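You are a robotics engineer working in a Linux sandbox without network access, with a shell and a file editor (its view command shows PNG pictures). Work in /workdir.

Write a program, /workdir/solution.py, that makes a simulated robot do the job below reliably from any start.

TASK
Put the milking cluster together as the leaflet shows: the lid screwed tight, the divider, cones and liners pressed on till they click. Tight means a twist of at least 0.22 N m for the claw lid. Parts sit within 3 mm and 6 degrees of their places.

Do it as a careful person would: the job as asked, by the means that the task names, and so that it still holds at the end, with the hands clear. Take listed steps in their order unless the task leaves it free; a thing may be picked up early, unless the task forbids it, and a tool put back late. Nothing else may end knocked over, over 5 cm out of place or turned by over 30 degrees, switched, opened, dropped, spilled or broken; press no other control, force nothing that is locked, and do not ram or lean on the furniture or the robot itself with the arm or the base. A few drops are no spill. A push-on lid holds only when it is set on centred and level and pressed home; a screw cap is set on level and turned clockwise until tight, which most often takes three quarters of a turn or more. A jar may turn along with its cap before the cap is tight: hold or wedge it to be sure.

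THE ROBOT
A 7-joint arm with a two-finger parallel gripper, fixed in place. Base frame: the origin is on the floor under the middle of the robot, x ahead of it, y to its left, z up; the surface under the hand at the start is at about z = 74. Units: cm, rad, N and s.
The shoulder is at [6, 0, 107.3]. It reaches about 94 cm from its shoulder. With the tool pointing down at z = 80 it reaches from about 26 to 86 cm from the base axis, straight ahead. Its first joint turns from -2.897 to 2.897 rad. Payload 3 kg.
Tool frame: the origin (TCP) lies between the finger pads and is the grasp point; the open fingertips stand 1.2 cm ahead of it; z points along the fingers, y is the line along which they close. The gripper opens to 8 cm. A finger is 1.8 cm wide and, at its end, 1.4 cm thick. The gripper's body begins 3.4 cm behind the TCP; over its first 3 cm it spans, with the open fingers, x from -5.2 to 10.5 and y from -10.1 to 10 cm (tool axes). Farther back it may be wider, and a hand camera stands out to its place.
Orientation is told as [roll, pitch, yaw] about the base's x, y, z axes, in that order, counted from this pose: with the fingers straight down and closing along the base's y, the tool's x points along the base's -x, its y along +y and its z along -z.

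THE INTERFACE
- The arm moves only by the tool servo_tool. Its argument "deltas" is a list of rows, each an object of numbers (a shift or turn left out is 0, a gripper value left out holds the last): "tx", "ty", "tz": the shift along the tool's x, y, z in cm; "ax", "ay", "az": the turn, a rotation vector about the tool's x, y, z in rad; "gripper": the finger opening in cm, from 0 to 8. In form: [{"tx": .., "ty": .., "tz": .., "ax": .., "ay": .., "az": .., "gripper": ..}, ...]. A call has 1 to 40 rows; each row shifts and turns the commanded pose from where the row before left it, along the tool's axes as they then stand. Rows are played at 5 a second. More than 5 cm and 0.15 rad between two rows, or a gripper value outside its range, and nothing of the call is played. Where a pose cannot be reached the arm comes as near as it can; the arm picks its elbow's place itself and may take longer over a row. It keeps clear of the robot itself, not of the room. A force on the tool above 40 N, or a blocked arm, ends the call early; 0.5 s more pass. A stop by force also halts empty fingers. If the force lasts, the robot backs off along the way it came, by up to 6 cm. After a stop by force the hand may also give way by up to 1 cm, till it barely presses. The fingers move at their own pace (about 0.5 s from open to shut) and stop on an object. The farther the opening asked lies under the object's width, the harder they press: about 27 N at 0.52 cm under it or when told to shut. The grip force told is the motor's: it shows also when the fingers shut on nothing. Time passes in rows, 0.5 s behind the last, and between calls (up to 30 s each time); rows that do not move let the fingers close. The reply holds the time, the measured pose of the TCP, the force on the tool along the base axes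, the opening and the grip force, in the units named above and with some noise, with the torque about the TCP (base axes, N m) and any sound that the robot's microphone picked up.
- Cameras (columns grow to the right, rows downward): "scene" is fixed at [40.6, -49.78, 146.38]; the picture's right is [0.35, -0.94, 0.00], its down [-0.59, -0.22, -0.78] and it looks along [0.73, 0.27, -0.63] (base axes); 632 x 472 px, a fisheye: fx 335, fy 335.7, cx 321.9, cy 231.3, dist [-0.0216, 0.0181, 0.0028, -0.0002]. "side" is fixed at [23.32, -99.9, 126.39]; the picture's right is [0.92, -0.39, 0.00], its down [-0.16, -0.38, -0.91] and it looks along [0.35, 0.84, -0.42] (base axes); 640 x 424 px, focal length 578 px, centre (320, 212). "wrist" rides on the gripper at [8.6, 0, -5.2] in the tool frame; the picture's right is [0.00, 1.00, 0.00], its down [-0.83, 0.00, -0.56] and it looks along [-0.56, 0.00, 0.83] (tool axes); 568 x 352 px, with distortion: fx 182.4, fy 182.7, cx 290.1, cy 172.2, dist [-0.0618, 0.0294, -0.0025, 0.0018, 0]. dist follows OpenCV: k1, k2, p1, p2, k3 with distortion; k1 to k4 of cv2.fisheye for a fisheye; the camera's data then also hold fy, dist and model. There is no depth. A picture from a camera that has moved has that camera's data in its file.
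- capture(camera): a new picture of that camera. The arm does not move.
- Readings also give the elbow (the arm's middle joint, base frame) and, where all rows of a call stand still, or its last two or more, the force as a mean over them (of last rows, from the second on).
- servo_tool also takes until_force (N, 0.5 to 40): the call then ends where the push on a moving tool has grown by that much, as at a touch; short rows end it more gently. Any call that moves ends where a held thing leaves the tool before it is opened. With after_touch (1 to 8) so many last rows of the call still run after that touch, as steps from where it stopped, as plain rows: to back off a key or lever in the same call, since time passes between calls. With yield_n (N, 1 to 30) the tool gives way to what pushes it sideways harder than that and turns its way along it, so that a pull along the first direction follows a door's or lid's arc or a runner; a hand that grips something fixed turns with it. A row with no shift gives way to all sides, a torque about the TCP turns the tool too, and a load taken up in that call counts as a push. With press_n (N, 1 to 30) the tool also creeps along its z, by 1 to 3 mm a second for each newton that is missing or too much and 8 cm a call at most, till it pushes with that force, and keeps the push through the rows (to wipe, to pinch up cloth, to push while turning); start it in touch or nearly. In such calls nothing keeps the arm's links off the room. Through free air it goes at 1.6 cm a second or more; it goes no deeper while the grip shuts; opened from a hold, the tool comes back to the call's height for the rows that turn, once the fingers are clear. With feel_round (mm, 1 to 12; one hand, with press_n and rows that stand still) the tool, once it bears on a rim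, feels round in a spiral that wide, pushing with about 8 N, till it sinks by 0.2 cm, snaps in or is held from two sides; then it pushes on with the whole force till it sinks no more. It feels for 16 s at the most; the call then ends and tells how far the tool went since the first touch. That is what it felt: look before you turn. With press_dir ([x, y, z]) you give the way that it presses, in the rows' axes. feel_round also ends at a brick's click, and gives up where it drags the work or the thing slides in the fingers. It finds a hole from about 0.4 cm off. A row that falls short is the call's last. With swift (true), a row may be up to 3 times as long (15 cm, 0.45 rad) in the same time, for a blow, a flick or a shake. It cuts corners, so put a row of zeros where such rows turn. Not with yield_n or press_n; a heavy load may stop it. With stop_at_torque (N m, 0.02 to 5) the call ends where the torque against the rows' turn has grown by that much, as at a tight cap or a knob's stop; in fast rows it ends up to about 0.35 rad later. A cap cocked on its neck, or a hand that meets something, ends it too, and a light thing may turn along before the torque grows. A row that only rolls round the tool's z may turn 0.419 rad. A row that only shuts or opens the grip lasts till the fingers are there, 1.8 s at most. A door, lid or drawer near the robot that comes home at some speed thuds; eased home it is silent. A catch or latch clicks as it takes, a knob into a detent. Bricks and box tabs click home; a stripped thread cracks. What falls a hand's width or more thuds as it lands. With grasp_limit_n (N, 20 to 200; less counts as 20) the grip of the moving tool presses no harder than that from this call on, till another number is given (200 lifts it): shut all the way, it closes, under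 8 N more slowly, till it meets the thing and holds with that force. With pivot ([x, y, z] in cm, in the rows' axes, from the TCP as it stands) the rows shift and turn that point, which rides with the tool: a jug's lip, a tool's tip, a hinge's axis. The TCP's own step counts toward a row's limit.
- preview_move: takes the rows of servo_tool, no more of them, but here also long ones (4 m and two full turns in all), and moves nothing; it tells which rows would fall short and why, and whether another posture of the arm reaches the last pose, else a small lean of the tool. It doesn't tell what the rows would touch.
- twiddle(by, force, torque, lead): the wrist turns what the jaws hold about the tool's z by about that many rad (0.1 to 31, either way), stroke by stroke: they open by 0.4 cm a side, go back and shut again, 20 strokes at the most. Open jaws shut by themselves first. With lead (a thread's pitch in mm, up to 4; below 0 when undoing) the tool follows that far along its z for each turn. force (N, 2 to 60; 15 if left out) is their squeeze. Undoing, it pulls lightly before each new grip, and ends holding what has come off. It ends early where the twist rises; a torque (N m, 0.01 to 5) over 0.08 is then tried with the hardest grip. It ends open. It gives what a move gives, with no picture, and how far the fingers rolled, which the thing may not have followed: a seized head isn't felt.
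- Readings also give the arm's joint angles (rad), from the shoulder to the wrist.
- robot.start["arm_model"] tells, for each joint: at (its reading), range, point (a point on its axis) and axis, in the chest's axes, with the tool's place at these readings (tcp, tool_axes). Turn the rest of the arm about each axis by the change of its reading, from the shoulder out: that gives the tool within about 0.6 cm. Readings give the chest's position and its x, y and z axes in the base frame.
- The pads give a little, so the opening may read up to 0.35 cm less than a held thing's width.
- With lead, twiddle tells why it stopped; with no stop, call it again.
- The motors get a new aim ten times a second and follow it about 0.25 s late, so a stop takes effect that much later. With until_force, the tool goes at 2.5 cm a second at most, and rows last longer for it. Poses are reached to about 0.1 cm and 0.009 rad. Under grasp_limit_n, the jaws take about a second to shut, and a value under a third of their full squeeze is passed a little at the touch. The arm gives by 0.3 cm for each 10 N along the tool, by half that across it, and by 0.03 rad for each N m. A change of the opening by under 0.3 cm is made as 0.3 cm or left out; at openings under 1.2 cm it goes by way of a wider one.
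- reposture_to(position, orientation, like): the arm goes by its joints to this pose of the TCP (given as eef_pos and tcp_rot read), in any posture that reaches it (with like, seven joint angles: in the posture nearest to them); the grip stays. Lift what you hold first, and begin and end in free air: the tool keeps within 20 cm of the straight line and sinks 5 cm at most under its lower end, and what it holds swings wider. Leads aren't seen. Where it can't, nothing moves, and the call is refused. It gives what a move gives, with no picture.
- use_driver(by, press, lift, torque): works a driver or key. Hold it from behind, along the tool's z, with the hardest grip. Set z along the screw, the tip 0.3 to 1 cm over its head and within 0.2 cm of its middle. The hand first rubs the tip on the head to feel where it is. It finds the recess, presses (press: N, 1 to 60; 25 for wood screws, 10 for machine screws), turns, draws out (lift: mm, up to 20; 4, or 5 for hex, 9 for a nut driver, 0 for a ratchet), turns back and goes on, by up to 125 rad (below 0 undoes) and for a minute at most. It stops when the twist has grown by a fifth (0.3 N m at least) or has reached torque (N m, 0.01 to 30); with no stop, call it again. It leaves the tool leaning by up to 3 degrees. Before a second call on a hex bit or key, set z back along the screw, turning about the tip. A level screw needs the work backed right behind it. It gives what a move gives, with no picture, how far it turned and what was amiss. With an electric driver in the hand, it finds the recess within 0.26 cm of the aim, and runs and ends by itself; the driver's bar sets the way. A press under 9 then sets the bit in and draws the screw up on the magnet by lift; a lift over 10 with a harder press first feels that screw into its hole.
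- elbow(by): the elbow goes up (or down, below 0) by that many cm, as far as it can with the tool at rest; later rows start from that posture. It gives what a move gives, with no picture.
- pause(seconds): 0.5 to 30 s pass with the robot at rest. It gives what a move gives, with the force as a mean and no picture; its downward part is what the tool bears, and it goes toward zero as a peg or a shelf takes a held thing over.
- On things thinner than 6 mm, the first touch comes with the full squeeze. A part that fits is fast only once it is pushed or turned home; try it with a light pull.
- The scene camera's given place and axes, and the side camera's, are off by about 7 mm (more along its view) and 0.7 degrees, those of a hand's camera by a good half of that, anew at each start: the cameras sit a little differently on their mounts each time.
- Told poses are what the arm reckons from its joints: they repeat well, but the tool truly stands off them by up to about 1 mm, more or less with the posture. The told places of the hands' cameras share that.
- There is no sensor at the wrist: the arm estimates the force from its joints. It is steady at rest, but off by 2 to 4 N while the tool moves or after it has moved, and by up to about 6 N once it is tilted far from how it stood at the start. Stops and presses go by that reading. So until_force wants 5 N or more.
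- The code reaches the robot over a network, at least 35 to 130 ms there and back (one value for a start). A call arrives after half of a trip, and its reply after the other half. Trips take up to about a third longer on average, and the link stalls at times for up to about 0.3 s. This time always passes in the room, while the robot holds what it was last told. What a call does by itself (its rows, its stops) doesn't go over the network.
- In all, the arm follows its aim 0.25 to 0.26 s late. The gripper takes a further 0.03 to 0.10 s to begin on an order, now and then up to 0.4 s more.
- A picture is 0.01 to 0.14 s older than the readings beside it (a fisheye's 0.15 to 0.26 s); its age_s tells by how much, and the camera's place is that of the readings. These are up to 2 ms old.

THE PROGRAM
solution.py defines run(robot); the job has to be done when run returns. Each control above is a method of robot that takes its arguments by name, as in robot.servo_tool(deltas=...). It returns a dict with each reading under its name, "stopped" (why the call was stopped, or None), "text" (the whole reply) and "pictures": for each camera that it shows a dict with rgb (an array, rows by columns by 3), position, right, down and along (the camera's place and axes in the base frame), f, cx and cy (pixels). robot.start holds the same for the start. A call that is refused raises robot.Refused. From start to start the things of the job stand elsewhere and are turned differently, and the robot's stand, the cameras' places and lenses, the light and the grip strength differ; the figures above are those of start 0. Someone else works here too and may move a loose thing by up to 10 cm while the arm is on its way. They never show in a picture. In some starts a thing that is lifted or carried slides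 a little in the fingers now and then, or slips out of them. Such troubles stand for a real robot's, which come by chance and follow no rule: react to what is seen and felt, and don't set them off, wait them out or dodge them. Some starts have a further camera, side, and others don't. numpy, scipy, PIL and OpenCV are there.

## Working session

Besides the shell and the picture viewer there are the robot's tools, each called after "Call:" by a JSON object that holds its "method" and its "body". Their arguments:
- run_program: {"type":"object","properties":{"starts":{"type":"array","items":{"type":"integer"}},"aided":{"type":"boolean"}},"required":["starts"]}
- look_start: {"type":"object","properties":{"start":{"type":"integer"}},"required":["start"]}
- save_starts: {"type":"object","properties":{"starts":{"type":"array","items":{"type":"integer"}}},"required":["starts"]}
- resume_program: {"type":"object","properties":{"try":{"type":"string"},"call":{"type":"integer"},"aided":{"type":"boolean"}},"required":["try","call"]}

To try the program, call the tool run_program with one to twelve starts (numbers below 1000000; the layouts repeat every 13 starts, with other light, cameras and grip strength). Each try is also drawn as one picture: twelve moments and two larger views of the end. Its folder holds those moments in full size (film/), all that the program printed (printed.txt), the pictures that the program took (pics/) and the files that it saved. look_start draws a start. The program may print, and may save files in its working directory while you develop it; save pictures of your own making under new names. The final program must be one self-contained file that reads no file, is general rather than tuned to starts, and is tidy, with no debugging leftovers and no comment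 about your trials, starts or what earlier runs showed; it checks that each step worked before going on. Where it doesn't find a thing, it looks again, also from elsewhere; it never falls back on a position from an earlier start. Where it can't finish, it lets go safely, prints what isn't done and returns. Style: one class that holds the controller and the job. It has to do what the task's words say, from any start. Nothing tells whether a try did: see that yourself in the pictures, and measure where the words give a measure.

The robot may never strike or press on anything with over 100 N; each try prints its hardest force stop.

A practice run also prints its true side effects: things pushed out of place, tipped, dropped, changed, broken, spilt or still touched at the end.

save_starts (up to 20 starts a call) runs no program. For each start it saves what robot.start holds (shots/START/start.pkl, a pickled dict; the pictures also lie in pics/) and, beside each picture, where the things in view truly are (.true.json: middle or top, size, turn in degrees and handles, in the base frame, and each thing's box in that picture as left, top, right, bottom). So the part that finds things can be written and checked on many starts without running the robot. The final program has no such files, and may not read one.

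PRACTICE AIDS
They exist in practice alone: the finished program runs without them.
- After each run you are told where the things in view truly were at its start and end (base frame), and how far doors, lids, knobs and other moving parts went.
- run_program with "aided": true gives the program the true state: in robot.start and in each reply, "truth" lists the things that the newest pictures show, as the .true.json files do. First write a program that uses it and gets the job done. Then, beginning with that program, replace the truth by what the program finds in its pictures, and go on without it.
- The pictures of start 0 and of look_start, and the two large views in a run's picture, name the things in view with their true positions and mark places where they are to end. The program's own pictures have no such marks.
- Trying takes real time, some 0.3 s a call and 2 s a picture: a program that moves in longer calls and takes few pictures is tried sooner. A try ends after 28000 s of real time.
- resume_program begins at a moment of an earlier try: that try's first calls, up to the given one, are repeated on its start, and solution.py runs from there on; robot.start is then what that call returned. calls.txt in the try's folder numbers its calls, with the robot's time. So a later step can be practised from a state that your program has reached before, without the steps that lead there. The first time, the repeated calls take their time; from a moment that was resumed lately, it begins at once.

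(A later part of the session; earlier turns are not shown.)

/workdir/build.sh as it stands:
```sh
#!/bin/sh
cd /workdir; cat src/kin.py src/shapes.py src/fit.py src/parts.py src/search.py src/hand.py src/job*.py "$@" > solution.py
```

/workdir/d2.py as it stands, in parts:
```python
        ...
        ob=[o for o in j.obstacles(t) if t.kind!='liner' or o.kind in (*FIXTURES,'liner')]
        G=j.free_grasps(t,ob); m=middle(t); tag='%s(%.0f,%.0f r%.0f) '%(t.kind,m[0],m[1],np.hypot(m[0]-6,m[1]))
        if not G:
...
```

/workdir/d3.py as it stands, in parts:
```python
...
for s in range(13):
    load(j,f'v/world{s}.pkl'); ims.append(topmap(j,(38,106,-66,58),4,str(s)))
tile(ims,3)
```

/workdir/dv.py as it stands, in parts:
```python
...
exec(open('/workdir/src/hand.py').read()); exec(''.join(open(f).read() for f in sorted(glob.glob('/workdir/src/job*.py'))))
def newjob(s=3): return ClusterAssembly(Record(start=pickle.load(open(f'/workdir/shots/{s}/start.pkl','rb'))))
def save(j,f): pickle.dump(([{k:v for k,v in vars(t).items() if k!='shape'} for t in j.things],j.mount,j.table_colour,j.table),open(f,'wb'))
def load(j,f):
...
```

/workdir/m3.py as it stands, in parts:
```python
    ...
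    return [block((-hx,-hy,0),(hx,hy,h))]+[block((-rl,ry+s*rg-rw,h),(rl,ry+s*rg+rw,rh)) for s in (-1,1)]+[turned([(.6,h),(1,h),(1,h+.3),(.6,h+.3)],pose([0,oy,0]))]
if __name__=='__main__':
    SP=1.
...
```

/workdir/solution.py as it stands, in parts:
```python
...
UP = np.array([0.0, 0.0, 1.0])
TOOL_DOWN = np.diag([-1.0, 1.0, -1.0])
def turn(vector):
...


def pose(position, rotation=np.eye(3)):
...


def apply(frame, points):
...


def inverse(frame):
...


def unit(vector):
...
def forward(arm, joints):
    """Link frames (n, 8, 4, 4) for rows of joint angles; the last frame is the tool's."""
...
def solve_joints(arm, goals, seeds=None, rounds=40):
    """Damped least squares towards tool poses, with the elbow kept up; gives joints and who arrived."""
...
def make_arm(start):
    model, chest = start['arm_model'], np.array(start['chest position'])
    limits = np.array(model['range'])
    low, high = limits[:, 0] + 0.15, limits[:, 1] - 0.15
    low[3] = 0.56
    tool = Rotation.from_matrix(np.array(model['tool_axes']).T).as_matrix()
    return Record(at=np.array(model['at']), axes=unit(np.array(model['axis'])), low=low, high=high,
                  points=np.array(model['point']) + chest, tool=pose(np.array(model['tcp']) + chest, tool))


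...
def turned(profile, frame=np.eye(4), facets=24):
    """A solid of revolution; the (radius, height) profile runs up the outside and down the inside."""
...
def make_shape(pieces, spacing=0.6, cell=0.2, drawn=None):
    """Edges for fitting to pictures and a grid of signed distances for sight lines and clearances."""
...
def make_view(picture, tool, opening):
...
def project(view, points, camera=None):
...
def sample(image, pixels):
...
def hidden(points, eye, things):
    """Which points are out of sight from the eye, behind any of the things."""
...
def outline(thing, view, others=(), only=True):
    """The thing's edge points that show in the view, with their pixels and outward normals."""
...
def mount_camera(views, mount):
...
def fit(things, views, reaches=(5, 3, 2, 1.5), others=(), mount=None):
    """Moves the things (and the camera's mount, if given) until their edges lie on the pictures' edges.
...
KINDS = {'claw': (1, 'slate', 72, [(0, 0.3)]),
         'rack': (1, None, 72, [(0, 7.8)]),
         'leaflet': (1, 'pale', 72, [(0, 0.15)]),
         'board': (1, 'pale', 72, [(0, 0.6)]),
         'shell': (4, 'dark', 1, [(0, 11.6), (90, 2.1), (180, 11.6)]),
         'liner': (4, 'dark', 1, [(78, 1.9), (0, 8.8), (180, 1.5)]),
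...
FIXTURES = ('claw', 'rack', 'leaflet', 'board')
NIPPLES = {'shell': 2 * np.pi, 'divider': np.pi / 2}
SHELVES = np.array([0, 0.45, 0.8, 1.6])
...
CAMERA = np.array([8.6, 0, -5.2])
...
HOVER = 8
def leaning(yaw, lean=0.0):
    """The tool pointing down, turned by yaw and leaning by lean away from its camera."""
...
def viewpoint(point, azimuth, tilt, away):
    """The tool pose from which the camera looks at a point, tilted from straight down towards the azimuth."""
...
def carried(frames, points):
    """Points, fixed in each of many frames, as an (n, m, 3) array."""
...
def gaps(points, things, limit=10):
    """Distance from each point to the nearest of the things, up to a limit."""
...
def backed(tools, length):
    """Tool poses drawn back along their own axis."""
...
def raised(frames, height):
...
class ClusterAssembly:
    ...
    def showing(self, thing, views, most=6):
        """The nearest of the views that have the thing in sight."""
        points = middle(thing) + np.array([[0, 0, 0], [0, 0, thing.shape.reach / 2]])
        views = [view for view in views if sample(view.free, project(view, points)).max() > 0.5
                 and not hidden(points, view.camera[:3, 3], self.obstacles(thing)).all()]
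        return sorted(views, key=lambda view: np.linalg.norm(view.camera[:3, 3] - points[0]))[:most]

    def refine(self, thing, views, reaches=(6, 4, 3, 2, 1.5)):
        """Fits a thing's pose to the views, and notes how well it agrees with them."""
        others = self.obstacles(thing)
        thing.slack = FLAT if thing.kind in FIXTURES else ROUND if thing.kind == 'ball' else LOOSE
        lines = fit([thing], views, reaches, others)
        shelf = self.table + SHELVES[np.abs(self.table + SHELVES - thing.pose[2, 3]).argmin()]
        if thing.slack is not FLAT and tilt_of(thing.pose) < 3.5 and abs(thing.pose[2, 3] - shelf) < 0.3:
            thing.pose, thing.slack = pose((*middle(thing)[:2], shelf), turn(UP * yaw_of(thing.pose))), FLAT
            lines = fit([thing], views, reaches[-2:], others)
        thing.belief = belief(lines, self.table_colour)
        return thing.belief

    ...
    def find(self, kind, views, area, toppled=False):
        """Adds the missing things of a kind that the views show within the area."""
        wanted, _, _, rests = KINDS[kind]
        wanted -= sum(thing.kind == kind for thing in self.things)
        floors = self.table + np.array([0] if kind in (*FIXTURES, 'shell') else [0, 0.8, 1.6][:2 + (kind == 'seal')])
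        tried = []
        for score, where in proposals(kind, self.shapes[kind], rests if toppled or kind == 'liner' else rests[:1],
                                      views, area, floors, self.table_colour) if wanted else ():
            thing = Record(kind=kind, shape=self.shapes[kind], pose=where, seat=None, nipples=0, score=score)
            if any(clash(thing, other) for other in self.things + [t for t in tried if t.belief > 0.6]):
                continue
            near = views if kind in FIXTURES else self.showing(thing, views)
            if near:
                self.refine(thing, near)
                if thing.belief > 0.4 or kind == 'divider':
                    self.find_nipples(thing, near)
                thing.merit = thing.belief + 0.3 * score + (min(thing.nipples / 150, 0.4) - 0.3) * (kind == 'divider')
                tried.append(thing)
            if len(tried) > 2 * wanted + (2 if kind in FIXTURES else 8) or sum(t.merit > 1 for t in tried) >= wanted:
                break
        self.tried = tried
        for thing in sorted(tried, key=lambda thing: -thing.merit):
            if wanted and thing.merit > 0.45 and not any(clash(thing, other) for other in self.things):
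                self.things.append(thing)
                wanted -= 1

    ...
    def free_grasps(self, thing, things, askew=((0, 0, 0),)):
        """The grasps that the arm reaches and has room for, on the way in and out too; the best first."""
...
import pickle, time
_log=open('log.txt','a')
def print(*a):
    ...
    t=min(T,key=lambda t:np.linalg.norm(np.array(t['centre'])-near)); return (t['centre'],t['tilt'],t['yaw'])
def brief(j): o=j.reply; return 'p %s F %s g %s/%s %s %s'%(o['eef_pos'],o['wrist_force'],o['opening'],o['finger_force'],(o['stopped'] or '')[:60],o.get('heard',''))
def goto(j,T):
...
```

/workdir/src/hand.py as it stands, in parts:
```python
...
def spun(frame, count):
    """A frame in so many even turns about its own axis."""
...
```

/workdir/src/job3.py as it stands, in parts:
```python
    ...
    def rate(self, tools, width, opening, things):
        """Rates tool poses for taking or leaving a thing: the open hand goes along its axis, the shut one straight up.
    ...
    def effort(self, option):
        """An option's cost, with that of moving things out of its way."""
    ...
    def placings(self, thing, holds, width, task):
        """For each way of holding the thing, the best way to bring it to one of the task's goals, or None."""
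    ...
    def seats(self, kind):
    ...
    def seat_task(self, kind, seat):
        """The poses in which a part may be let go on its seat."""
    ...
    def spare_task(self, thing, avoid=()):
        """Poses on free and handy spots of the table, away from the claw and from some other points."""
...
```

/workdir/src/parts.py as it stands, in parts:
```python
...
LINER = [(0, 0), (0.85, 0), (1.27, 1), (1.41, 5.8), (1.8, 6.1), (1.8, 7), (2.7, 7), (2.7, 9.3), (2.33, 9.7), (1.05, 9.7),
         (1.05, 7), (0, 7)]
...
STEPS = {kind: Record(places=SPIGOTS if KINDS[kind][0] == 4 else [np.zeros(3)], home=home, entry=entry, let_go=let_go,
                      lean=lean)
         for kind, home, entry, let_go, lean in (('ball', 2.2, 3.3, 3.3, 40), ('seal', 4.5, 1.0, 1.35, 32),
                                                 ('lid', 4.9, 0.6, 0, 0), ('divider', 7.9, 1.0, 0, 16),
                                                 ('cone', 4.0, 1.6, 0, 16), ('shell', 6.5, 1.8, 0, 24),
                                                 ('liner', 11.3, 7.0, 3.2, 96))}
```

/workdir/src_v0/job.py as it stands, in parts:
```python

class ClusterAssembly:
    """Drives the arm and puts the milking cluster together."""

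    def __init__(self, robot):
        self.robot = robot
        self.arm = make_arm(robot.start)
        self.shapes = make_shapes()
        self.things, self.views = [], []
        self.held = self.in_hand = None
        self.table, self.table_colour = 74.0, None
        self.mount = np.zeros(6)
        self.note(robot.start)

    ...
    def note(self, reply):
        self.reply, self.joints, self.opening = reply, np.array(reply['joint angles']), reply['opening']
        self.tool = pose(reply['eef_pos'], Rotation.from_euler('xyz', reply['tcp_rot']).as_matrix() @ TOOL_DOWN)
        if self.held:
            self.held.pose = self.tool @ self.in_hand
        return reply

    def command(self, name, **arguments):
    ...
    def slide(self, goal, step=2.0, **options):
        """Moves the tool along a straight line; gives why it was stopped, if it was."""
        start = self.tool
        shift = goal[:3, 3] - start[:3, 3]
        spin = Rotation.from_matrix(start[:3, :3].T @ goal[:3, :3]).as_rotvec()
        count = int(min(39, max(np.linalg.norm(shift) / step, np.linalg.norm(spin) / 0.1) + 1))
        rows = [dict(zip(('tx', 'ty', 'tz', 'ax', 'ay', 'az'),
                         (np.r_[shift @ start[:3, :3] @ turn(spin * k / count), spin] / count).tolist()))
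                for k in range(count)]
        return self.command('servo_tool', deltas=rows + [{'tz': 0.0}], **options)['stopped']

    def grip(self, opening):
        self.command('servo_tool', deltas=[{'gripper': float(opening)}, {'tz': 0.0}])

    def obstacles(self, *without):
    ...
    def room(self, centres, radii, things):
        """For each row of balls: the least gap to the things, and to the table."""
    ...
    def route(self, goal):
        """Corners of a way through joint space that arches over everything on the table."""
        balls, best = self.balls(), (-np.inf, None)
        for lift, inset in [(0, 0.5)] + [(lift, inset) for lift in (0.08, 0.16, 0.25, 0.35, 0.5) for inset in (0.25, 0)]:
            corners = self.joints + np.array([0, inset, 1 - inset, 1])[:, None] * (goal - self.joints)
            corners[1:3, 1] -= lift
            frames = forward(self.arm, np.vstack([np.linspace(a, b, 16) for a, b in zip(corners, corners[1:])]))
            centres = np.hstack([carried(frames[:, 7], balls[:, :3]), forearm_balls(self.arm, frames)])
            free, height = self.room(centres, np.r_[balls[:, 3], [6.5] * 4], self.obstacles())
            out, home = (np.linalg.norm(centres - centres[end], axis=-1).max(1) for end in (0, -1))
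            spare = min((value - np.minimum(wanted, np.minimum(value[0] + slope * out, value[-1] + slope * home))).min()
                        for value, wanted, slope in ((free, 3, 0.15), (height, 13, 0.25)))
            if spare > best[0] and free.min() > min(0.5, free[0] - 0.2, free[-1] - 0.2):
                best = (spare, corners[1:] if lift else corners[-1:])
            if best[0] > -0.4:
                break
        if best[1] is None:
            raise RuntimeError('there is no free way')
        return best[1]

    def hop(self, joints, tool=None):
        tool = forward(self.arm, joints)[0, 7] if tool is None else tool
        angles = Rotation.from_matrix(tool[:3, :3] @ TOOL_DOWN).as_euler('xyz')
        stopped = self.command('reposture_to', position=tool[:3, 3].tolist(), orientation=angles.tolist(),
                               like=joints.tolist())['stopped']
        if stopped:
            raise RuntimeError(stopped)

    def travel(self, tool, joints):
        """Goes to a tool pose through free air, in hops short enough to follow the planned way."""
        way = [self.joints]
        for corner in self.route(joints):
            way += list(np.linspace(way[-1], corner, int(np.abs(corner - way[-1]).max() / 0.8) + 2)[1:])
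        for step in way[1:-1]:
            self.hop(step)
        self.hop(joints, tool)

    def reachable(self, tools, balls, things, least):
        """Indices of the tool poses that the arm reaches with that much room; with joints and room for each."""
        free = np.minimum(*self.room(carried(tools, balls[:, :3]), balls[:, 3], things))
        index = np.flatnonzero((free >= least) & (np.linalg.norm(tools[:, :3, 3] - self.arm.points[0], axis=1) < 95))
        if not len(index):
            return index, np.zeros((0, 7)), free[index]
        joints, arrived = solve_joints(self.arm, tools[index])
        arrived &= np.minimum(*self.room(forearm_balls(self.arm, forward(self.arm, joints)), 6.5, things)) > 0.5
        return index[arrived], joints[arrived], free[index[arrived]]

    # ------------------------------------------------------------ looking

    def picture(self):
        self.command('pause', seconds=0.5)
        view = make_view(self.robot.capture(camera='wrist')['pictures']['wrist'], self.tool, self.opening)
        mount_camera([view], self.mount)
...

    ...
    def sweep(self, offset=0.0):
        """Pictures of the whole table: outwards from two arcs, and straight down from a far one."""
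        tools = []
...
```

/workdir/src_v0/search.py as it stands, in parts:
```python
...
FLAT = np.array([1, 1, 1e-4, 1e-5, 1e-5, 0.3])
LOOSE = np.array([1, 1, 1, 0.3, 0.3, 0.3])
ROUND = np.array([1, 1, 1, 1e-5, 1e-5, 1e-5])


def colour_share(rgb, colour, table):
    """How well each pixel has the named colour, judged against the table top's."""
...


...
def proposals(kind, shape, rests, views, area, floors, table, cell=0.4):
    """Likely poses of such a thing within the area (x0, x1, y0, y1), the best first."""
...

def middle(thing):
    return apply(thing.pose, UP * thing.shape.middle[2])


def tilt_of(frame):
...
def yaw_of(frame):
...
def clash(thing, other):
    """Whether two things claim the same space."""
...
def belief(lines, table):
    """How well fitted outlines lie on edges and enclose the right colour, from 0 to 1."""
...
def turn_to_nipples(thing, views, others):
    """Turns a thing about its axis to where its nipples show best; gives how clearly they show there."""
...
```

```bash
cd /workdir && python - <<'EOF'
p='src/job.py'; s=open(p).read()
s=s.replace('''class ClusterAssembly:''','''class Trouble(Exception):
    """Something went otherwise than planned; `place` is where to look for what may have moved."""

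    def __init__(self, what, place=None):
        super().__init__(what)
        self.place = place


class ClusterAssembly:''')
s=s.replace('''        self.things, self.views = [], []
        self.held = self.in_hand = None
        self.table, self.table_colour = 74.0, None
''','''        self.things = []
        self.claw = self.extent = self.rack_home = None
        self.held = self.in_hand = self.width = None
        self.table, self.table_colour = 74.0, None
''')
s=s.replace('''        if self.held:
            self.held.pose = self.tool @ self.in_hand
        return reply
''','''        if self.held and self.opening < 0.4 * self.width:
            lost, self.held = self.held, None
            self.things.remove(lost)
            raise Trouble(f'the {lost.kind} slipped out', self.tool[:3, 3] * (1, 1, 0) + UP * self.table)
        if self.held:
            self.held.pose = self.tool @ self.in_hand
        return reply
''')
s=s.replace('''    def grip(self, opening):''','''    def settle(self, goal):
        """Goes to a pose and corrects what the joints leave over."""
        for _ in range(4):
            left = inverse(self.tool) @ goal
            if np.linalg.norm(left[:3, 3]) < 0.04 and Rotation.from_matrix(left[:3, :3]).magnitude() < 0.006:
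                return
            if self.slide(goal):
                break
        if np.linalg.norm(self.tool[:3, 3] - goal[:3, 3]) > 0.4:
            raise Trouble('the hand did not get to its place', goal[:3, 3])

    def grip(self, opening):''')
s=s.replace("raise RuntimeError('there is no free way')","raise Trouble('there is no free way')")
a=s.index("    def hop("); b=s.index("    def travel(")
s=s[:a]+'''    def hop(self, joints, tool=None, halvings=2):
        tool = forward(self.arm, joints)[0, 7] if tool is None else tool
        angles = Rotation.from_matrix(tool[:3, :3] @ TOOL_DOWN).as_euler('xyz')
        try:
            stopped = self.command('reposture_to', position=tool[:3, 3].tolist(), orientation=angles.tolist(),
                                   like=joints.tolist())['stopped']
        except self.robot.Refused as refusal:
            if not halvings:
                raise Trouble(str(refusal))
            self.hop((self.joints + joints) / 2, None, halvings - 1)
            return self.hop(joints, tool, halvings - 1)
        if stopped:
            raise Trouble(stopped, self.tool[:3, 3])

'''+s[b:]
a=s.index("    # ------------------------------------------------------------ looking")
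s=s[:a].rstrip()+'\n'
open(p,'w').write(s)

p='src/search.py'; s=open(p).read()
s=s.replace('''def middle(thing):''','''class Thing:
    """Something on the table. A part has a `seat` once it is on the claw, and is `fast` once it is fully home."""

    def __init__(self, kind, shape, where, seat=None):
        self.kind, self.shape, self.pose, self.seat, self.fast = kind, shape, where, seat, False
        self.slack, self.belief, self.merit, self.nipples = LOOSE, 0.0, 0.0, 0.0
        self.moves = self.failures = 0


def middle(thing):''')
s=s.replace('''ROUND = np.array([1, 1, 1, 1e-5, 1e-5, 1e-5])
''','''ROUND = np.array([1, 1, 1, 1e-5, 1e-5, 1e-5])
LEVEL = np.array([1, 1, 1e-4, 1e-5, 1e-5, 1e-5])
IN_REACH = (30, 108, -76, 76)
''')
open(p,'w').write(s)
EOF
cat > src/job2.py <<'EOF'

    # ------------------------------------------------------------ looking

    def picture(self):
        self.command('pause', seconds=0.5)
        view = make_view(self.robot.capture(camera='wrist')['pictures']['wrist'], self.tool, self.opening)
        mount_camera([view], self.mount)
        return view

    def sweep(self, offset=0.0):
        """Pictures of the whole table: outwards from two arcs, and straight down from a far one."""
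        tools = []
        for reach, bearings, yaw, lean in ((47, (-48, -24, 0, 24, 48), 0, 0), (68, (36, 12, -12, -36), 0, 0),
                                           (77, (-44, -22, 0, 22, 44), np.pi, -0.42)):
            for bearing in np.radians(bearings) * (1 if self.tool[1, 3] < 0 else -1) + offset:
                place = self.arm.points[0] * (1, 1, 0) + turn(UP * bearing) @ (reach, 0, self.table + 28)
                tools.append(pose(place, leaning(bearing + yaw, lean)))
        views = []
        for k, joints, _ in zip(*self.reachable(np.array(tools), self.balls(), self.obstacles(), 2)):
            self.travel(tools[k], joints)
            views.append(self.picture())
        return views

    def look_at(self, point, turns, away=24, tilt=0.6, through=None):
        """Pictures of a point from the robot's side turned by each of some angles, or from as near to that as can be."""
        out = point - self.arm.points[0]
        views = []
        for azimuth in np.arctan2(out[1], out[0]) + np.array(turns):
            tools = np.array([viewpoint(point, azimuth + aside, tilt + steeper, away + more) for more in (0, 7, 14)
                              for aside in (0, -0.4, 0.4, -0.9, 0.9, np.pi) for steeper in (0, -0.25, 0.25, -0.5)])
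            for k, joints, _ in zip(*self.reachable(tools, self.balls(), self.obstacles(), 3)):
                if through is None or not hidden(point[None], apply(tools[k], CAMERA), self.obstacles(through))[0]:
                    self.travel(tools[k], joints)
                    views.append(self.picture())
                    break
        return views

    def showing(self, thing, views, most=6):
        """The nearest of the views that have the thing in sight."""
        points = middle(thing) + np.array([[0, 0, 0], [0, 0, thing.shape.reach / 2]])
        views = [view for view in views if sample(view.free, project(view, points)).max() > 0.5
                 and not hidden(points, view.camera[:3, 3], self.obstacles(thing)).all()]
        return sorted(views, key=lambda view: np.linalg.norm(view.camera[:3, 3] - points[0]))[:most]

    def refine(self, thing, views, reaches=(6, 4, 3, 2, 1.5), slack=None):
        """Fits a thing's pose to the views, and notes how well it agrees with them."""
        if not views:
            return 0.0
        others = self.obstacles(thing)
        usual = FLAT if thing.kind in FIXTURES else ROUND if thing.kind == 'ball' else LOOSE
        thing.slack = usual if slack is None else slack
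        lines = fit([thing], views, reaches, others)
        shelf = self.table + SHELVES[np.abs(self.table + SHELVES - thing.pose[2, 3]).argmin()]
        if slack is None and usual is not FLAT and tilt_of(thing.pose) < 3.5 and abs(thing.pose[2, 3] - shelf) < 0.3:
            thing.pose, thing.slack = pose((*middle(thing)[:2], shelf), turn(UP * yaw_of(thing.pose))), FLAT
            lines = fit([thing], views, reaches[-2:], others)
        thing.belief = belief(lines, self.table_colour)
        return thing.belief

    def find_nipples(self, thing, views, slack=None):
        if thing.kind in NIPPLES:
            thing.nipples = turn_to_nipples(thing, views, self.obstacles(thing))
            self.refine(thing, views, (2, 1.5), slack)

    def missing(self, kind):
        return KINDS[kind][0] - sum(thing.kind == kind for thing in self.things)

    def find(self, kind, views, area, toppled=False, least=0.5):
        """Adds the missing things of a kind that the views show within the area."""
        wanted, rests = self.missing(kind), KINDS[kind][3]
        floors = self.table + np.array([0] if kind in (*FIXTURES, 'shell') else [0, 0.8, 1.6][:2 + (kind == 'seal')])
        tried = []
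        for score, where in proposals(kind, self.shapes[kind], rests if toppled or kind == 'liner' else rests[:1],
                                      views, area, floors, self.table_colour) if wanted and views else ():
            thing = Thing(kind, self.shapes[kind], where)
            if any(clash(thing, other) for other in self.things + [t for t in tried if t.belief > 0.6]):
                continue
            near = views if kind in FIXTURES else self.showing(thing, views)
            if near:
                self.refine(thing, near)
                if thing.belief > 0.4 or kind == 'divider':
                    self.find_nipples(thing, near)
                thing.merit = thing.belief + 0.3 * score + (min(thing.nipples / 150, 0.4) - 0.3) * (kind == 'divider')
                tried.append(thing)
            if len(tried) > 2 * wanted + (2 if kind in FIXTURES else 8) or sum(t.merit > 1 for t in tried) >= wanted:
                break
        for thing in sorted(tried, key=lambda thing: -thing.merit):
            if self.missing(kind) and thing.merit > least and not any(clash(thing, other) for other in self.things):
                self.things.append(thing)
                print('  found', say(thing))  # dbg

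    def confirm(self):
        """Takes a closer look at the parts that were only seen poorly, and forgets those that are not there."""
        for thing in [thing for thing in self.things if thing.kind in STEPS and thing.seat is None and thing.merit < 0.8]:
            views = self.look_at(middle(thing), (-0.7, 0.7), 20, 0.5, thing)
            thing.merit = 1.0
            self.refine(thing, views, (10, 6, 4, 3, 2, 1.5))
            self.find_nipples(thing, views)
            print('  confirm', say(thing))  # dbg
            if thing.belief < 0.55:
                self.things.remove(thing)

    def refresh(self, views, area, least):
        """Fits anew the loose things that the views show, forgets those that are gone and adds those that are new."""
        for thing in list(self.things):
            near = views if thing.kind in FIXTURES else self.showing(thing, views)
            x, y, _ = middle(thing)
            if thing.seat is None and thing is not self.claw and area[0] < x < area[1] and area[2] < y < area[3]:
                seen = sum(outline(thing, view, self.obstacles(thing)).rim.sum() for view in near)
                if seen > (600 if thing.kind in FIXTURES else 40) and self.refine(thing, near) < 0.45:
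                    print('  forget', say(thing))  # dbg
                    self.things.remove(thing)
        for kind in KINDS:
            self.find(kind, views, area, True, least)
        self.confirm()

    def search(self, place=None):
        """Looks round a place for what has changed, and then over the whole table as long as a part is missing."""
        if place is not None:
            views = self.look_at(np.r_[place[:2], self.table + 3], (0, -1.2, 1.2), 32, 0.45)
            self.refresh(views, (place[0] - 18, place[0] + 18, place[1] - 18, place[1] + 18), 0.62)
        for offset in (0.1, -0.15):
            if any(map(self.missing, STEPS)):
                views = self.sweep(offset) + self.look_at(middle(self.claw), (0.5, -0.5), 30, 0.4)
                self.refresh(views, IN_REACH, 0.5)

    def survey(self):
        """Finds everything on the table, and how the camera truly sits on the hand."""
        views = []
        for offset in (0, 0.2, -0.2):
            views += self.sweep(offset)
            self.table_colour = table_colour(views, self.table)
            self.find('claw', views, IN_REACH, least=0.4)
            if self.things:
                break
        else:
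            raise Trouble('the claw is nowhere to be seen')
        self.claw = self.things[0]
        fit([self.claw], views, (6, 4, 3, 2, 1.5), mount=self.mount)
        for kind in FIXTURES:
            self.find(kind, views, IN_REACH)
        views += self.look_at(middle(self.claw), (-1.3, 0, 1.3), 30, 0.75) + self.look_at(middle(self.claw), (0,), 30, 0.2)
        fit([self.claw], views, (4, 3, 2, 1.5), mount=self.mount)
        for kind in KINDS:
            self.find(kind, views, IN_REACH)
        fit(self.things, views, (3, 2, 1.5), mount=self.mount)
        self.confirm()
        self.search()
        points = np.vstack([apply(thing.pose, thing.shape.points) for thing in self.things])
        self.extent = np.array([points[:, 0].min() + 3, points[:, 0].max() - 3, points[:, 1].min() + 5, points[:, 1].max() - 5])
        print('surveyed', say(self.claw), self.mount, self.extent)  # dbg
EOF
python - <<'EOF'
p='/workdir/src/search.py'; s=open(p).read()
s=s.replace('''def colour_share(''','''def table_colour(views, height):
    grid = np.stack(np.meshgrid(np.arange(42, 90, 2), np.arange(-45, 45, 2), height), -1).reshape(-1, 3)
    pixels = [project(view, grid) for view in views]
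    return np.median(np.vstack([sample(view.rgb, at)[sample(view.free, at) > 0.99] for view, at in zip(views, pixels)]), 0)


def colour_share(''')
open(p,'w').write(s)
EOF
cat > src/job4.py <<'EOF'

    # ------------------------------------------------------------ handling

    def track(self, thing):
        """Follows a resting thing in a new picture; gives the motion by which its pose was corrected."""
        before, view = thing.pose, self.picture()
        round_ = thing.kind == 'ball' or thing.kind not in NIPPLES and abs(before[2, 2]) > 0.9
        self.refine(thing, [view], (10, 6, 4, 3, 2, 1.5), LEVEL if round_ else FLAT)
        motion = thing.pose @ inverse(before)
        shift = np.linalg.norm(middle(thing) - apply(inverse(motion), middle(thing)))
        print('  track', say(thing), 'shift %.2f turn %.1f' % (shift, np.degrees(yaw_of(motion))))  # dbg
        if thing.belief < 0.45:
            thing.pose = before
            raise Trouble(f'the {thing.kind} is not where it was', middle(thing))
        if shift > 0.8 or abs(yaw_of(motion)) > 0.25:
            raise Trouble(f'the {thing.kind} has moved', middle(thing))
        return motion

    def pick(self, thing, grasp):
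        self.grip(grasp.opening)
        self.travel(backed(grasp.tool, HOVER), grasp.back)
        tool = self.track(thing) @ grasp.tool
        self.settle(backed(tool, 3.5))
        tool = self.track(thing) @ tool
        self.settle(backed(tool, 3))
        if self.slide(tool, 0.5, until_force=7) and np.linalg.norm(self.tool[:3, 3] - tool[:3, 3]) > 0.3:
            raise Trouble(f'the fingers met something at the {thing.kind}', middle(thing))
        self.settle(tool)
        in_hand = pose((inverse(self.tool) @ tool)[:3, 3] * (1, 0, 1)) @ inverse(grasp.hold)
        self.grip(0)
        print('  gripped', brief(self))  # dbg
        if not 0.5 * grasp.width < self.opening < grasp.width + 0.4:
            raise Trouble(f'the fingers missed the {thing.kind}', middle(thing))
        self.held, self.in_hand, self.width = thing, in_hand, grasp.width
        thing.seat, thing.fast = None, False
        self.lift()

    def lift(self):
        """Raises what is held, drawing it out sideways first where something stands over it."""
        ways = [[UP * 1, UP * 1, UP * HOVER]]
        ways += [[UP * 1, UP * 1.5 + aside, UP * HOVER + aside] for length in (2, 4, 7)
                 for aside in spun(np.eye(4), 12)[:, :3, 0] * length]
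        balls, merits = self.balls(), []
        for way in ways:
            shifts = np.vstack([np.linspace(a, b, 6) for a, b in zip(way, way[1:])])
            free = self.room(apply(self.tool, balls[:, :3]) + shifts[:, None], balls[:, 3], self.obstacles())[0]
            merits.append(np.minimum(free, 0.4).mean() + min(free.min(), 0.1) - 0.01 * np.linalg.norm(way[-1][:2]))
        ends = np.array([pose(way[-1]) @ self.tool for way in ways])
        best = np.argmax(merits + 10.0 * solve_joints(self.arm, ends, self.joints)[1])
        start = self.tool
        for shift in ways[best] if best else ways[0][2:]:
            self.slide(pose(shift) @ start, 1.2)
        print('  lifted', ways[best][-1], brief(self))  # dbg

    def check_hold(self, view):
        """Measures in a picture how the held thing sits in the fingers, and takes over what has slid."""
        seen = Thing(self.held.kind, self.held.shape, self.in_hand)
        if seen.kind == 'liner':
            seen.shape = make_shape([turned(LINER, np.diag([1, self.opening / self.width, 1, 1]))], cell=0.3)
        seen.slack = np.array([1, 0.02, 1, 0.02, 0.3, 0.02])
        if seen.kind in NIPPLES:
            seen.slack[3:] += 0.2 * np.abs(self.in_hand[:3, 2])
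        view = Record(**{**vars(view), 'camera': inverse(view.tool) @ view.camera})
        trust = belief(fit([seen], [view], (12, 8, 5, 3, 2, 1.5)), self.table_colour)
        slid = seen.pose @ inverse(self.in_hand)
        shift, spin = slid[:3, 3], Rotation.from_matrix(slid[:3, :3]).as_rotvec()
        print('  hold %.2f' % trust, shift, np.degrees(spin), true_hold(self))  # dbg
        if trust > 0.55 and (np.linalg.norm(shift) > 0.25 or np.linalg.norm(spin) > 0.05):
            self.in_hand = seen.pose
        return trust

    def bring(self, task):
        """Carries what is held to above a goal of the task."""
        placing = self.placings(self.held, [inverse(self.in_hand)], self.width, task)[0]
        if not placing or placing.blockers:
            raise Trouble(f'there is no way to set the {self.held.kind} down')
        self.travel(raised(placing.tool, HOVER), placing.above)
        return placing

    def let_go(self, opening):
        thing, self.held = self.held, None
        self.grip(opening)
        self.slide(backed(self.tool, HOVER), 1.2)
        return thing

    def set_down(self, task):
        """Puts what is held on a spare spot, and sees how it has come to rest."""
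        placing = self.bring(task)
        self.check_hold(self.picture())
        tool = placing.goal @ inverse(self.in_hand)
        self.slide(raised(tool, 1.5))
        self.slide(tool, 0.3, until_force=6)
        thing = self.let_go(placing.opening)
        thing.pose, thing.moves = raised(placing.goal, -0.15), thing.moves + 1
        views = [self.picture()] + self.look_at(middle(thing), (0.5,), 24, 0.4, thing)
        self.refine(thing, views, (14, 10, 6, 4, 3, 2, 1.5))
        self.find_nipples(thing, views)
        print('  set down', say(thing), true_pose(self, thing))  # dbg
        if thing.belief < 0.6:
            raise Trouble(f'the {thing.kind} has not stayed where it was put', middle(thing))

    def reach_down(self, tools, width, opening, thing):
        """Goes to just above the best of some tool poses on a thing."""
        option = min(self.rate(tools, width, opening, self.obstacles(thing)), key=self.effort, default=None)
        if not option or option.blockers:
            raise Trouble(f'the hand has no room at the {thing.kind}')
        self.grip(opening)
        self.travel(backed(option.tool, HOVER), option.back)
        return option.tool

    def force(self):
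        return np.array(self.reply.get('mean force', self.reply['wrist_force']))

    def push(self, rest, most, deepest):
        """Pushes down step by step, giving way sideways, to a click, a force or a depth; tells whether it clicked."""
        start = self.tool[2, 3]
        for _ in range(24):
            force = self.force() - rest
            print('    push', force, brief(self))  # dbg
            if 'snap' in self.reply.get('heard', ''):
                return True
            if force[2] > most or start - self.tool[2, 3] > deepest or self.reply['stopped'] and force[2] > 20:
                break
            aside = np.clip(force * (1, 1, 0) * 0.008, -0.06, 0.06) * (force[2] > 8)
            self.slide(pose(aside - UP * (0.25 if force[2] < 25 else 0.15)) @ self.tool, 0.3)
        return False

    def click(self, rest, deepest):
        """Pushes a part home, ending with short strokes if a steady push does not do it."""
        if self.push(rest, 33, deepest):
            return True
        for stroke in (0.6, 1.0):
            if self.force()[2] - rest[2] > 15:
                self.slide(raised(self.tool, -stroke), 2)
                print('    stroke', brief(self))  # dbg
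                if 'snap' in self.reply.get('heard', '') or self.push(rest, 30, 1):
                    return True
        return False

    def relax(self, rest):
        """Takes the push off."""
        self.slide(raised(self.tool, max(0.0, (self.force() - rest)[2] - 3) / 20))
EOF
cat > src/job5.py <<'EOF'

    # ------------------------------------------------------------ the steps

    def mount_part(self, task):
        """Sets the held part on its seat and, where the grip allows it, makes it fast."""
        thing, step = self.held, STEPS[self.held.kind]
        placing = self.bring(task)
        above = step.entry - step.let_go
        self.slide(raised(placing.tool, above + 2))
        self.check_hold(self.picture())
        tool = placing.goal @ inverse(self.in_hand)
        self.settle(raised(tool, above + 0.6))
        self.command('pause', seconds=0.5)
        rest = self.force()
        self.slide(tool, 0.25, until_force=6)
        height = thing.pose[2, 3] - task.seat[2, 3]
        print('  lowered %.2f' % height, brief(self), true_hold(self))  # dbg
        if thing.kind in ('divider', 'cone', 'shell') and height > step.entry - 0.25:
            self.command('servo_tool', deltas=[{'tz': 0.0}] * 3, press_n=10, feel_round=6,
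                         press_dir=(-self.tool[2, :3]).tolist())
            print('  felt', self.reply['text'][:600])  # dbg
        if thing.kind in ('divider', 'cone'):
            thing.fast = self.click(rest, step.entry + 0.3)
            self.relax(rest)
        if thing.kind == 'lid':
            self.held, thing.seat = None, task.seat
            thing.fast = self.tighten()
            self.held = None
            self.grip(8)
            self.slide(backed(self.tool, HOVER), 1.2)
        else:
            self.let_go(placing.opening)
        thing.seat = task.seat
        thing.pose = pose(task.seat[:3, 3], placing.goal[:3, :3])
        self.inspect(thing, [self.picture()])

    def tighten(self):
        """Screws down the lid between the fingers; tells whether it ended tight."""
        for _ in range(3):
            text = self.command('twiddle', by=12, force=30, torque=0.4, lead=3)['text']
            print('  twiddle', text[:900])  # dbg
            if 'rose to the torque' in text:
                return True
        return False

    def inspect(self, thing, views):
        """Sees how a part sits on its seat; one that is not there counts as loose again."""
        self.refine(thing, views, (8, 6, 4, 3, 2, 1.5), ROUND if thing.kind == 'ball' else LOOSE)
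        off = apply(inverse(thing.seat), thing.pose[:3, 3])
        print('  inspect', say(thing), off, true_pose(self, thing))  # dbg
        if thing.kind in ('ball', 'shell'):
            thing.fast = True
        thing.pose = pose(thing.seat[:3, 3], turn(UP * yaw_of(thing.pose)))

    def press_on(self, thing):
        """Presses a part home with the fingertips."""
        opening, top, loose = {'seal': (5.2, 0.4, 1.2), 'divider': (0.6, 2.2, 0.8), 'cone': (1.3, 4.3, 1.2),
                               'liner': (2.4, 9.7, 0.6)}[thing.kind]
        tool = self.reach_down(spun(raised(thing.seat, top + loose + 1.5), 24) @ pose(0, TOOL_DOWN), opening - 0.6, opening, thing)
        self.settle(tool)
        self.command('pause', seconds=0.5)
        rest = self.force()
        self.slide(raised(tool, -loose - 0.3), 0.25, until_force=6)
        if thing.kind == 'seal':
            self.push(rest, 18, loose + 0.5)
            thing.fast = self.tool[2, 3] < tool[2, 3] - loose - 0.1
        else:
            thing.fast = self.click(rest, loose + 0.5)
        print('  pressed %.2f' % (self.tool[2, 3] - tool[2, 3] + loose + 0.3), thing.fast)  # dbg
        self.slide(backed(tool, HOVER), 1.2)
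        self.inspect(thing, [self.picture()])

    def move_rack(self, rack, goals):
        """Slides the rack over the table to the first of some poses that leaves room for it and the hand."""
        holds = np.array([pose((0, y, 8.1), leaning(yaw, lean)) for y in np.arange(-10, 11, 2.5)
                          for yaw in (-np.pi / 2, np.pi / 2) for lean in (0, -0.2, 0.2)])
        others = self.obstacles(rack)
        starts = {option.index: option for option in self.rate(rack.pose @ holds, 7, 8, others)}
        choices = []
        for rank, goal in enumerate(goals):
            way = [pose(share * (goal - rack.pose)[:3, 3]) @ rack.pose for share in np.linspace(0.15, 1, 8)]
            points = carried(np.array(way), rack.shape.points)
            swept = [thing for thing in others if gaps(points, [thing]).min()
                     < min(0.5, gaps(apply(rack.pose, rack.shape.points), [thing]).min() - 0.2)]
            if all(map(self.movable, swept)):
                for end in self.rate(goal @ holds, 7, 8, others):
                    if end.index in starts:
                        start = starts[end.index]
                        choices.append(Record(start=start, end=end, goal=goal, blockers=swept + start.blockers + end.blockers,
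                                              cost=0.2 * rank + start.cost + end.cost + abs(holds[end.index, 1, 3]) / 10
                                              + np.abs(start.back - end.back).max()))
        choice = min(choices, key=self.effort, default=None)
        if not choice:
            raise Trouble('there is no room to slide the rack')
        if choice.blockers:
            return self.clear_away(choice.blockers[0], [middle(rack), choice.goal[:3, 3]])
        print('rack', rack.pose[:3, 3], choice.goal[:3, 3], holds[choice.end.index, :3, 3])  # dbg
        self.grip(8)
        self.travel(backed(choice.start.tool, HOVER), choice.start.back)
        self.settle(backed(choice.start.tool, 3))
        self.slide(choice.start.tool, 0.5, until_force=7)
        self.grip(0)
        print('  gripped', brief(self))  # dbg
        if not 6.4 < self.opening < 7.3:
            raise Trouble('the fingers missed the rack', middle(rack))
        start, left = self.tool, rack.pose
        self.rack_home = left if self.rack_home is None else self.rack_home
        self.slide(choice.goal @ inverse(left) @ start, 0.5, until_force=25)
        print('  slid', brief(self))  # dbg
        rack.pose, rack.moves = self.tool @ inverse(start) @ left, rack.moves + 1
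        rack.pose = pose((*rack.pose[:2, 3], self.table), turn(UP * yaw_of(rack.pose)))
        self.grip(8)
        self.slide(backed(self.tool, HOVER), 1.2)
        self.search((left + rack.pose)[:3, 3] / 2 + (left - rack.pose)[:3, 3] * 0.4)

    def clear_away(self, thing, avoid, depth=0):
        """Moves a thing that is in the way, or first what is in the way of that."""
        print('clear', say(thing))  # dbg
        if thing.kind == 'rack':
            toward = unit((self.arm.points[0] - thing.pose[:3, 3]) @ thing.pose[:3, :3] * (1, 0, 0))
            return self.move_rack(thing, [thing.pose @ pose(toward * far + (0, aside, 0))
                                          for far in (15, 12, 9) for aside in (0, -3, 3)])
        plan = self.plan(thing, self.spare_task(thing, avoid))
        if not plan or depth > 3:
            thing.moves += 1
            raise Trouble(f'the {thing.kind} cannot be moved out of the way')
        self.carry_out(plan, avoid, depth + 1)

    def carry_out(self, plan, avoid=(), depth=0):
        thing = plan.thing
        print('plan', say(thing), 'seat' if plan.task.seat is not None else 'spare', 'cost %.1f' % plan.cost, sayg(plan.grasp), [t.kind for t in plan.blockers])  # dbg
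        if plan.blockers:
            return self.clear_away(plan.blockers[0], [*avoid, middle(thing)], depth)
        try:
            self.pick(thing, plan.grasp)
            if plan.task.seat is None:
                self.set_down(plan.task)
            else:
                self.mount_part(plan.task)
        except Trouble:
            thing.failures += 1
            raise

    def loose(self, *kinds):
        """The parts of these kinds that are not on the claw yet, the nearest to it first."""
        return sorted((thing for thing in self.things if thing.kind in kinds and thing.seat is None),
                      key=lambda thing: np.linalg.norm(middle(thing) - middle(self.claw)))

    def install(self, kind, seat):
        """Takes the next step towards having a part of this kind on the seat."""
        task, plans = self.seat_task(kind, seat), []
        for thing in self.loose(kind):
            plans += filter(None, [self.plan(thing, task)])
            if any(self.effort(plan) < 2.5 for plan in plans):
                break
        if not any(self.effort(plan) < 4 or set(plan.blockers) - set(plan.grasp.blockers) for plan in plans):
            for thing in self.loose(kind):
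                for plan in filter(None, [self.plan(thing, self.spare_task(thing))]):
                    plan.cost += 3 + 3 * thing.moves
                    plans.append(plan)
        if not plans:
            raise Trouble(f'no {kind} can be taken')
        self.carry_out(min(plans, key=self.effort))

    def walled_in(self):
        """A loose part near the claw that will be hard to take once the parts before it are mounted."""
        present, order = self.things, list(STEPS)
        for thing in self.loose(*order):
            if np.linalg.norm(middle(thing) - middle(self.claw)) < 26 and not thing.moves and not thing.failures:
                before = order[:order.index(thing.kind)]
                self.things = [other for other in present if other.kind not in before]
                self.things += [Thing(kind, self.shapes[kind], seat, seat) for kind in before for seat in self.seats(kind)]
                later = self.free_grasps(thing, False)
                self.things = present
                if not later or self.effort(later[0]) > 2.5:
                    now = self.free_grasps(thing, False)
                    if now and (not later or self.effort(later[0]) > min(grasp.cost for grasp in now) + 1.5):
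                        return thing

    def advance(self):
        """Does the next thing that is to be done; tells whether there was any."""
        if not any(thing.seat is not None for thing in self.things):
            thing = self.walled_in()
            if thing:
                self.clear_away(thing, [])
                return True
        for kind in STEPS:
            mounted = [thing for thing in self.things if thing.kind == kind and thing.seat is not None]
            for thing in mounted:
                if not thing.fast:
                    thing.failures += 1
                    self.press_on(thing)
                    return True
            for seat in self.seats(kind):
                if not any(np.allclose(thing.seat, seat) for thing in mounted):
                    if self.loose(kind):
                        self.install(kind, seat)
                    else:
                        self.search()
                        if not self.loose(kind):
                            raise Trouble(f'a {kind} is nowhere to be seen')
                    return True
        for rack in self.things:
            if rack.kind == 'rack' and self.rack_home is not None and np.linalg.norm(rack.pose - self.rack_home) > 1.5:
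                self.move_rack(rack, [self.rack_home])
                return True
        return False

    def recover(self, trouble):
        """Frees the hand after a trouble, and looks at what has changed."""
        if self.held:
            self.lift()
            self.set_down(self.spare_task(self.held))
        else:
            if self.reply['finger_force'] > 3:
                self.grip(min(8, self.opening + 2))
            if self.room(apply(self.tool, self.balls()[:, :3]), self.balls()[:, 3], self.things)[0] < 2.5:
                self.slide(backed(self.tool, 6), 1.2)
        self.grip(8)
        self.search(trouble.place)

    def run(self):
        trouble, troubles = None, 0
        while troubles < 12:
            try:
                if trouble:
                    self.recover(trouble)
                    trouble = None
                if self.extent is None:
                    self.survey()
                if not self.advance():
                    break
            except (Trouble, self.robot.Refused) as error:
                trouble, troubles = error if isinstance(error, Trouble) else Trouble(str(error)), troubles + 1
                print('TROUBLE', trouble, trouble.place, brief(self))  # dbg
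        print('END', troubles, self.reply['time_s'])  # dbg
EOF
cat > src/dev.py <<'EOF'

import pickle, time, traceback
_log=open('log.txt','a'); _J=[None]; _N=[0,0]
def print(*a):
    _log.write(('%4d c%d p%d '%(_J[0].reply['time_s'],_N[0],_N[1]) if _J[0] else '')+' '.join(str(x) for x in a)+'\n'); _log.flush()
np.set_printoptions(precision=2,suppress=True,linewidth=200)
def say(t): return '%s %s t%.0f y%.0f b%.2f m%.2f'%(t.kind,middle(t).round(2),tilt_of(t.pose),np.degrees(yaw_of(t.pose)),t.belief,t.merit)+(' n%.0f'%t.nipples if t.kind in NIPPLES else '')
def sayg(g): return 'w%.1f d%.1f lean%.0f tilt%.0f'%(g.width,g.depth,np.degrees(np.arctan2(np.hypot(*g.hold[:2,2]),-g.hold[2,2]))*(1 if g.hold[2,0]<=0 else -1),np.degrees(np.arccos(-g.tool[2,2])))
def _near(j,t):
    T=[q for q in getattr(j.robot,'last_truth',None) or [] if q['name'].endswith(t.kind)]
    return min(T,key=lambda q:np.linalg.norm(np.array(q['centre'])-middle(t)),default=None)
def true_pose(j,t):
    q=_near(j,t)
    if not q: return ''
    c=apply(t.pose,t.shape.middle if t.kind=='shell' else UP*t.shape.middle[2])
    return '| true-est %s tilt %d yaw %d'%((np.array(q['centre'])-c).round(2),q['tilt'],q['yaw'])
def true_hold(j): return true_pose(j,j.held) if j.held else ''
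def brief(j): o=j.reply; return 'p %s F %s g %s/%s %s %s'%(o['eef_pos'],o['wrist_force'],o['opening'],o['finger_force'],(o['stopped'] or '')[:70],o.get('heard',''))
def goto(j,T):
    q,ok=solve_joints(j.arm,T[None]); assert ok[0],'no ik'; j.travel(T,q[0])
class Spy:
    def __init__(s,r): s.r=r; s.start=r.start; s.Refused=r.Refused; s.last_truth=None
    def __getattr__(s,n):
        def call(**k):
            _N[0]+=1; o=getattr(s.r,n)(**k); _N[1]+=n=='capture'
            if 'truth' in o: s.last_truth=o['truth']
            if o.get('heard') not in (None,'snap'): print('  HEARD',o['heard'])
            for key in o:
                if 'reach' in key: print('  REACH',str(o[key])[:120])
            return o
        return call
def dump(j,f):
    pickle.dump(dict(things=[{k:v for k,v in vars(t).items() if k!='shape'} for t in j.things],mount=j.mount,table_colour=j.table_colour,extent=j.extent,rack_home=j.rack_home,N=list(_N)),open(f,'wb'))
def undump(j,f):
    d=pickle.load(open(f,'rb')); j.things=[]
    for v in d.pop('things'): t=Thing(v['kind'],j.shapes[v['kind']],v['pose']); vars(t).update(v); j.things.append(t)
    _N[:]=d.pop('N'); vars(j).update(d); j.claw=j.things[0]; return j
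class Logged(ClusterAssembly):
    def advance(s):
        dump(s,'state%04d.pkl'%_N[0]); return ClusterAssembly.advance(s)
def run(robot):
    if 'arm_model' not in robot.start: robot.start['arm_model']=None
    j=Logged(Spy(robot)); _J[0]=j
    try: j.run()
    except Exception: print(traceback.format_exc())
EOF
./build.sh src/dev.py && python -c "import ast;ast.parse(open('solution.py').read())" && cat > d5.py <<'EOF'
exec(open('dv.py').read())
exec(open('src/dev.py').read().replace("_log=open('log.txt','a')","_log=sys.stdout"))
def old(j,s):
    T,j.mount,j.table_colour,_=pickle.load(open(f'v/world{s}.pkl','rb')); j.things=[Thing(t['kind'],j.shapes[t['kind']],t['pose']) for t in T]; j.claw=j.things[0]; j.rack_home=None
    P=np.vstack([apply(t.pose,t.shape.points) for t in j.things]); j.extent=np.array([P[:,0].min()+3,P[:,0].max()-3,P[:,1].min()+5,P[:,1].max()-5])
class Dry(ClusterAssembly):
    def note(s,r):
        if 'arm_model' in r: ClusterAssembly.note(s,r)
    def go(s,T,q=None):
        s.tool=T; 
        if q is None:
            q,ok=solve_joints(s.arm,T[None],s.joints); q=q[0]
            if not ok[0]: s.ev.append('!IK')
        s.joints=q
        if s.held: s.held.pose=s.tool@s.in_hand
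    def slide(s,goal,step=2,**k): s.go(goal)
    def hop(s,q,tool=None,h=0): s.go(forward(s.arm,q)[0,7] if tool is None else tool,q)
    def grip(s,o): s.opening=o if o else 7 if s.w is None else s.w
    def pick(s,t,g): s.w=g.width; s.cur=t,g; ClusterAssembly.pick(s,t,g); s.w=None
    def track(s,t): return np.eye(4)
    def picture(s): return None
    def command(s,n,**k): return dict(text='rose to the torque')
    def check_hold(s,v): return 1
    def refine(s,t,*a): t.belief=1; return 1
    def find_nipples(s,*a): pass
    def search(s,*a): pass
    def click(s,*a): return True
    def push(s,*a): s.go(raised(s.tool,-.3))
    def set_down(s,task): t,g=s.cur; s.ev.append('%s>(%s)%s'%(t.kind,'%.0f,%.0f'%tuple(middle(t)[:2]),'R'*g.rough)); ClusterAssembly.set_down(s,task); s.ev[-1]+='(%.0f,%.0f)'%tuple(middle(t)[:2])
    def mount_part(s,task): t,g=s.cur; s.ev.append(t.kind[:2]+(':%.1f'%g.cost if g.cost>2 else '')); ClusterAssembly.mount_part(s,task)
    def move_rack(s,r,G): p=r.pose; ClusterAssembly.move_rack(s,r,G); s.ev.append('RACK%s'%(r.pose-p)[:2,3].round())
    def recover(s,t): s.ev.append('TROUBLE '+str(t)); ClusterAssembly.recover(s,t)
if __name__=='__main__':
  pr=__builtins__.print
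  if not os.environ.get('V'): print=lambda *a:None
  for s in map(int,sys.argv[1:]):
    j=Dry(Record(start=pickle.load(open(f'/workdir/shots/{s}/start.pkl','rb')),Refused=KeyError)); old(j,s); j.ev=[]; j.w=None; t0=time.time(); j.run(); pr('==',s,'t%.0f'%(time.time()-t0),' '.join(j.ev),flush=True)
EOF
OMP_NUM_THREADS=1 timeout 500 python d5.py 3
```

```text
== 3 t25 liner>(80,-7)(55,35) ba se li di co co co co sh sh sh sh li li li li
```

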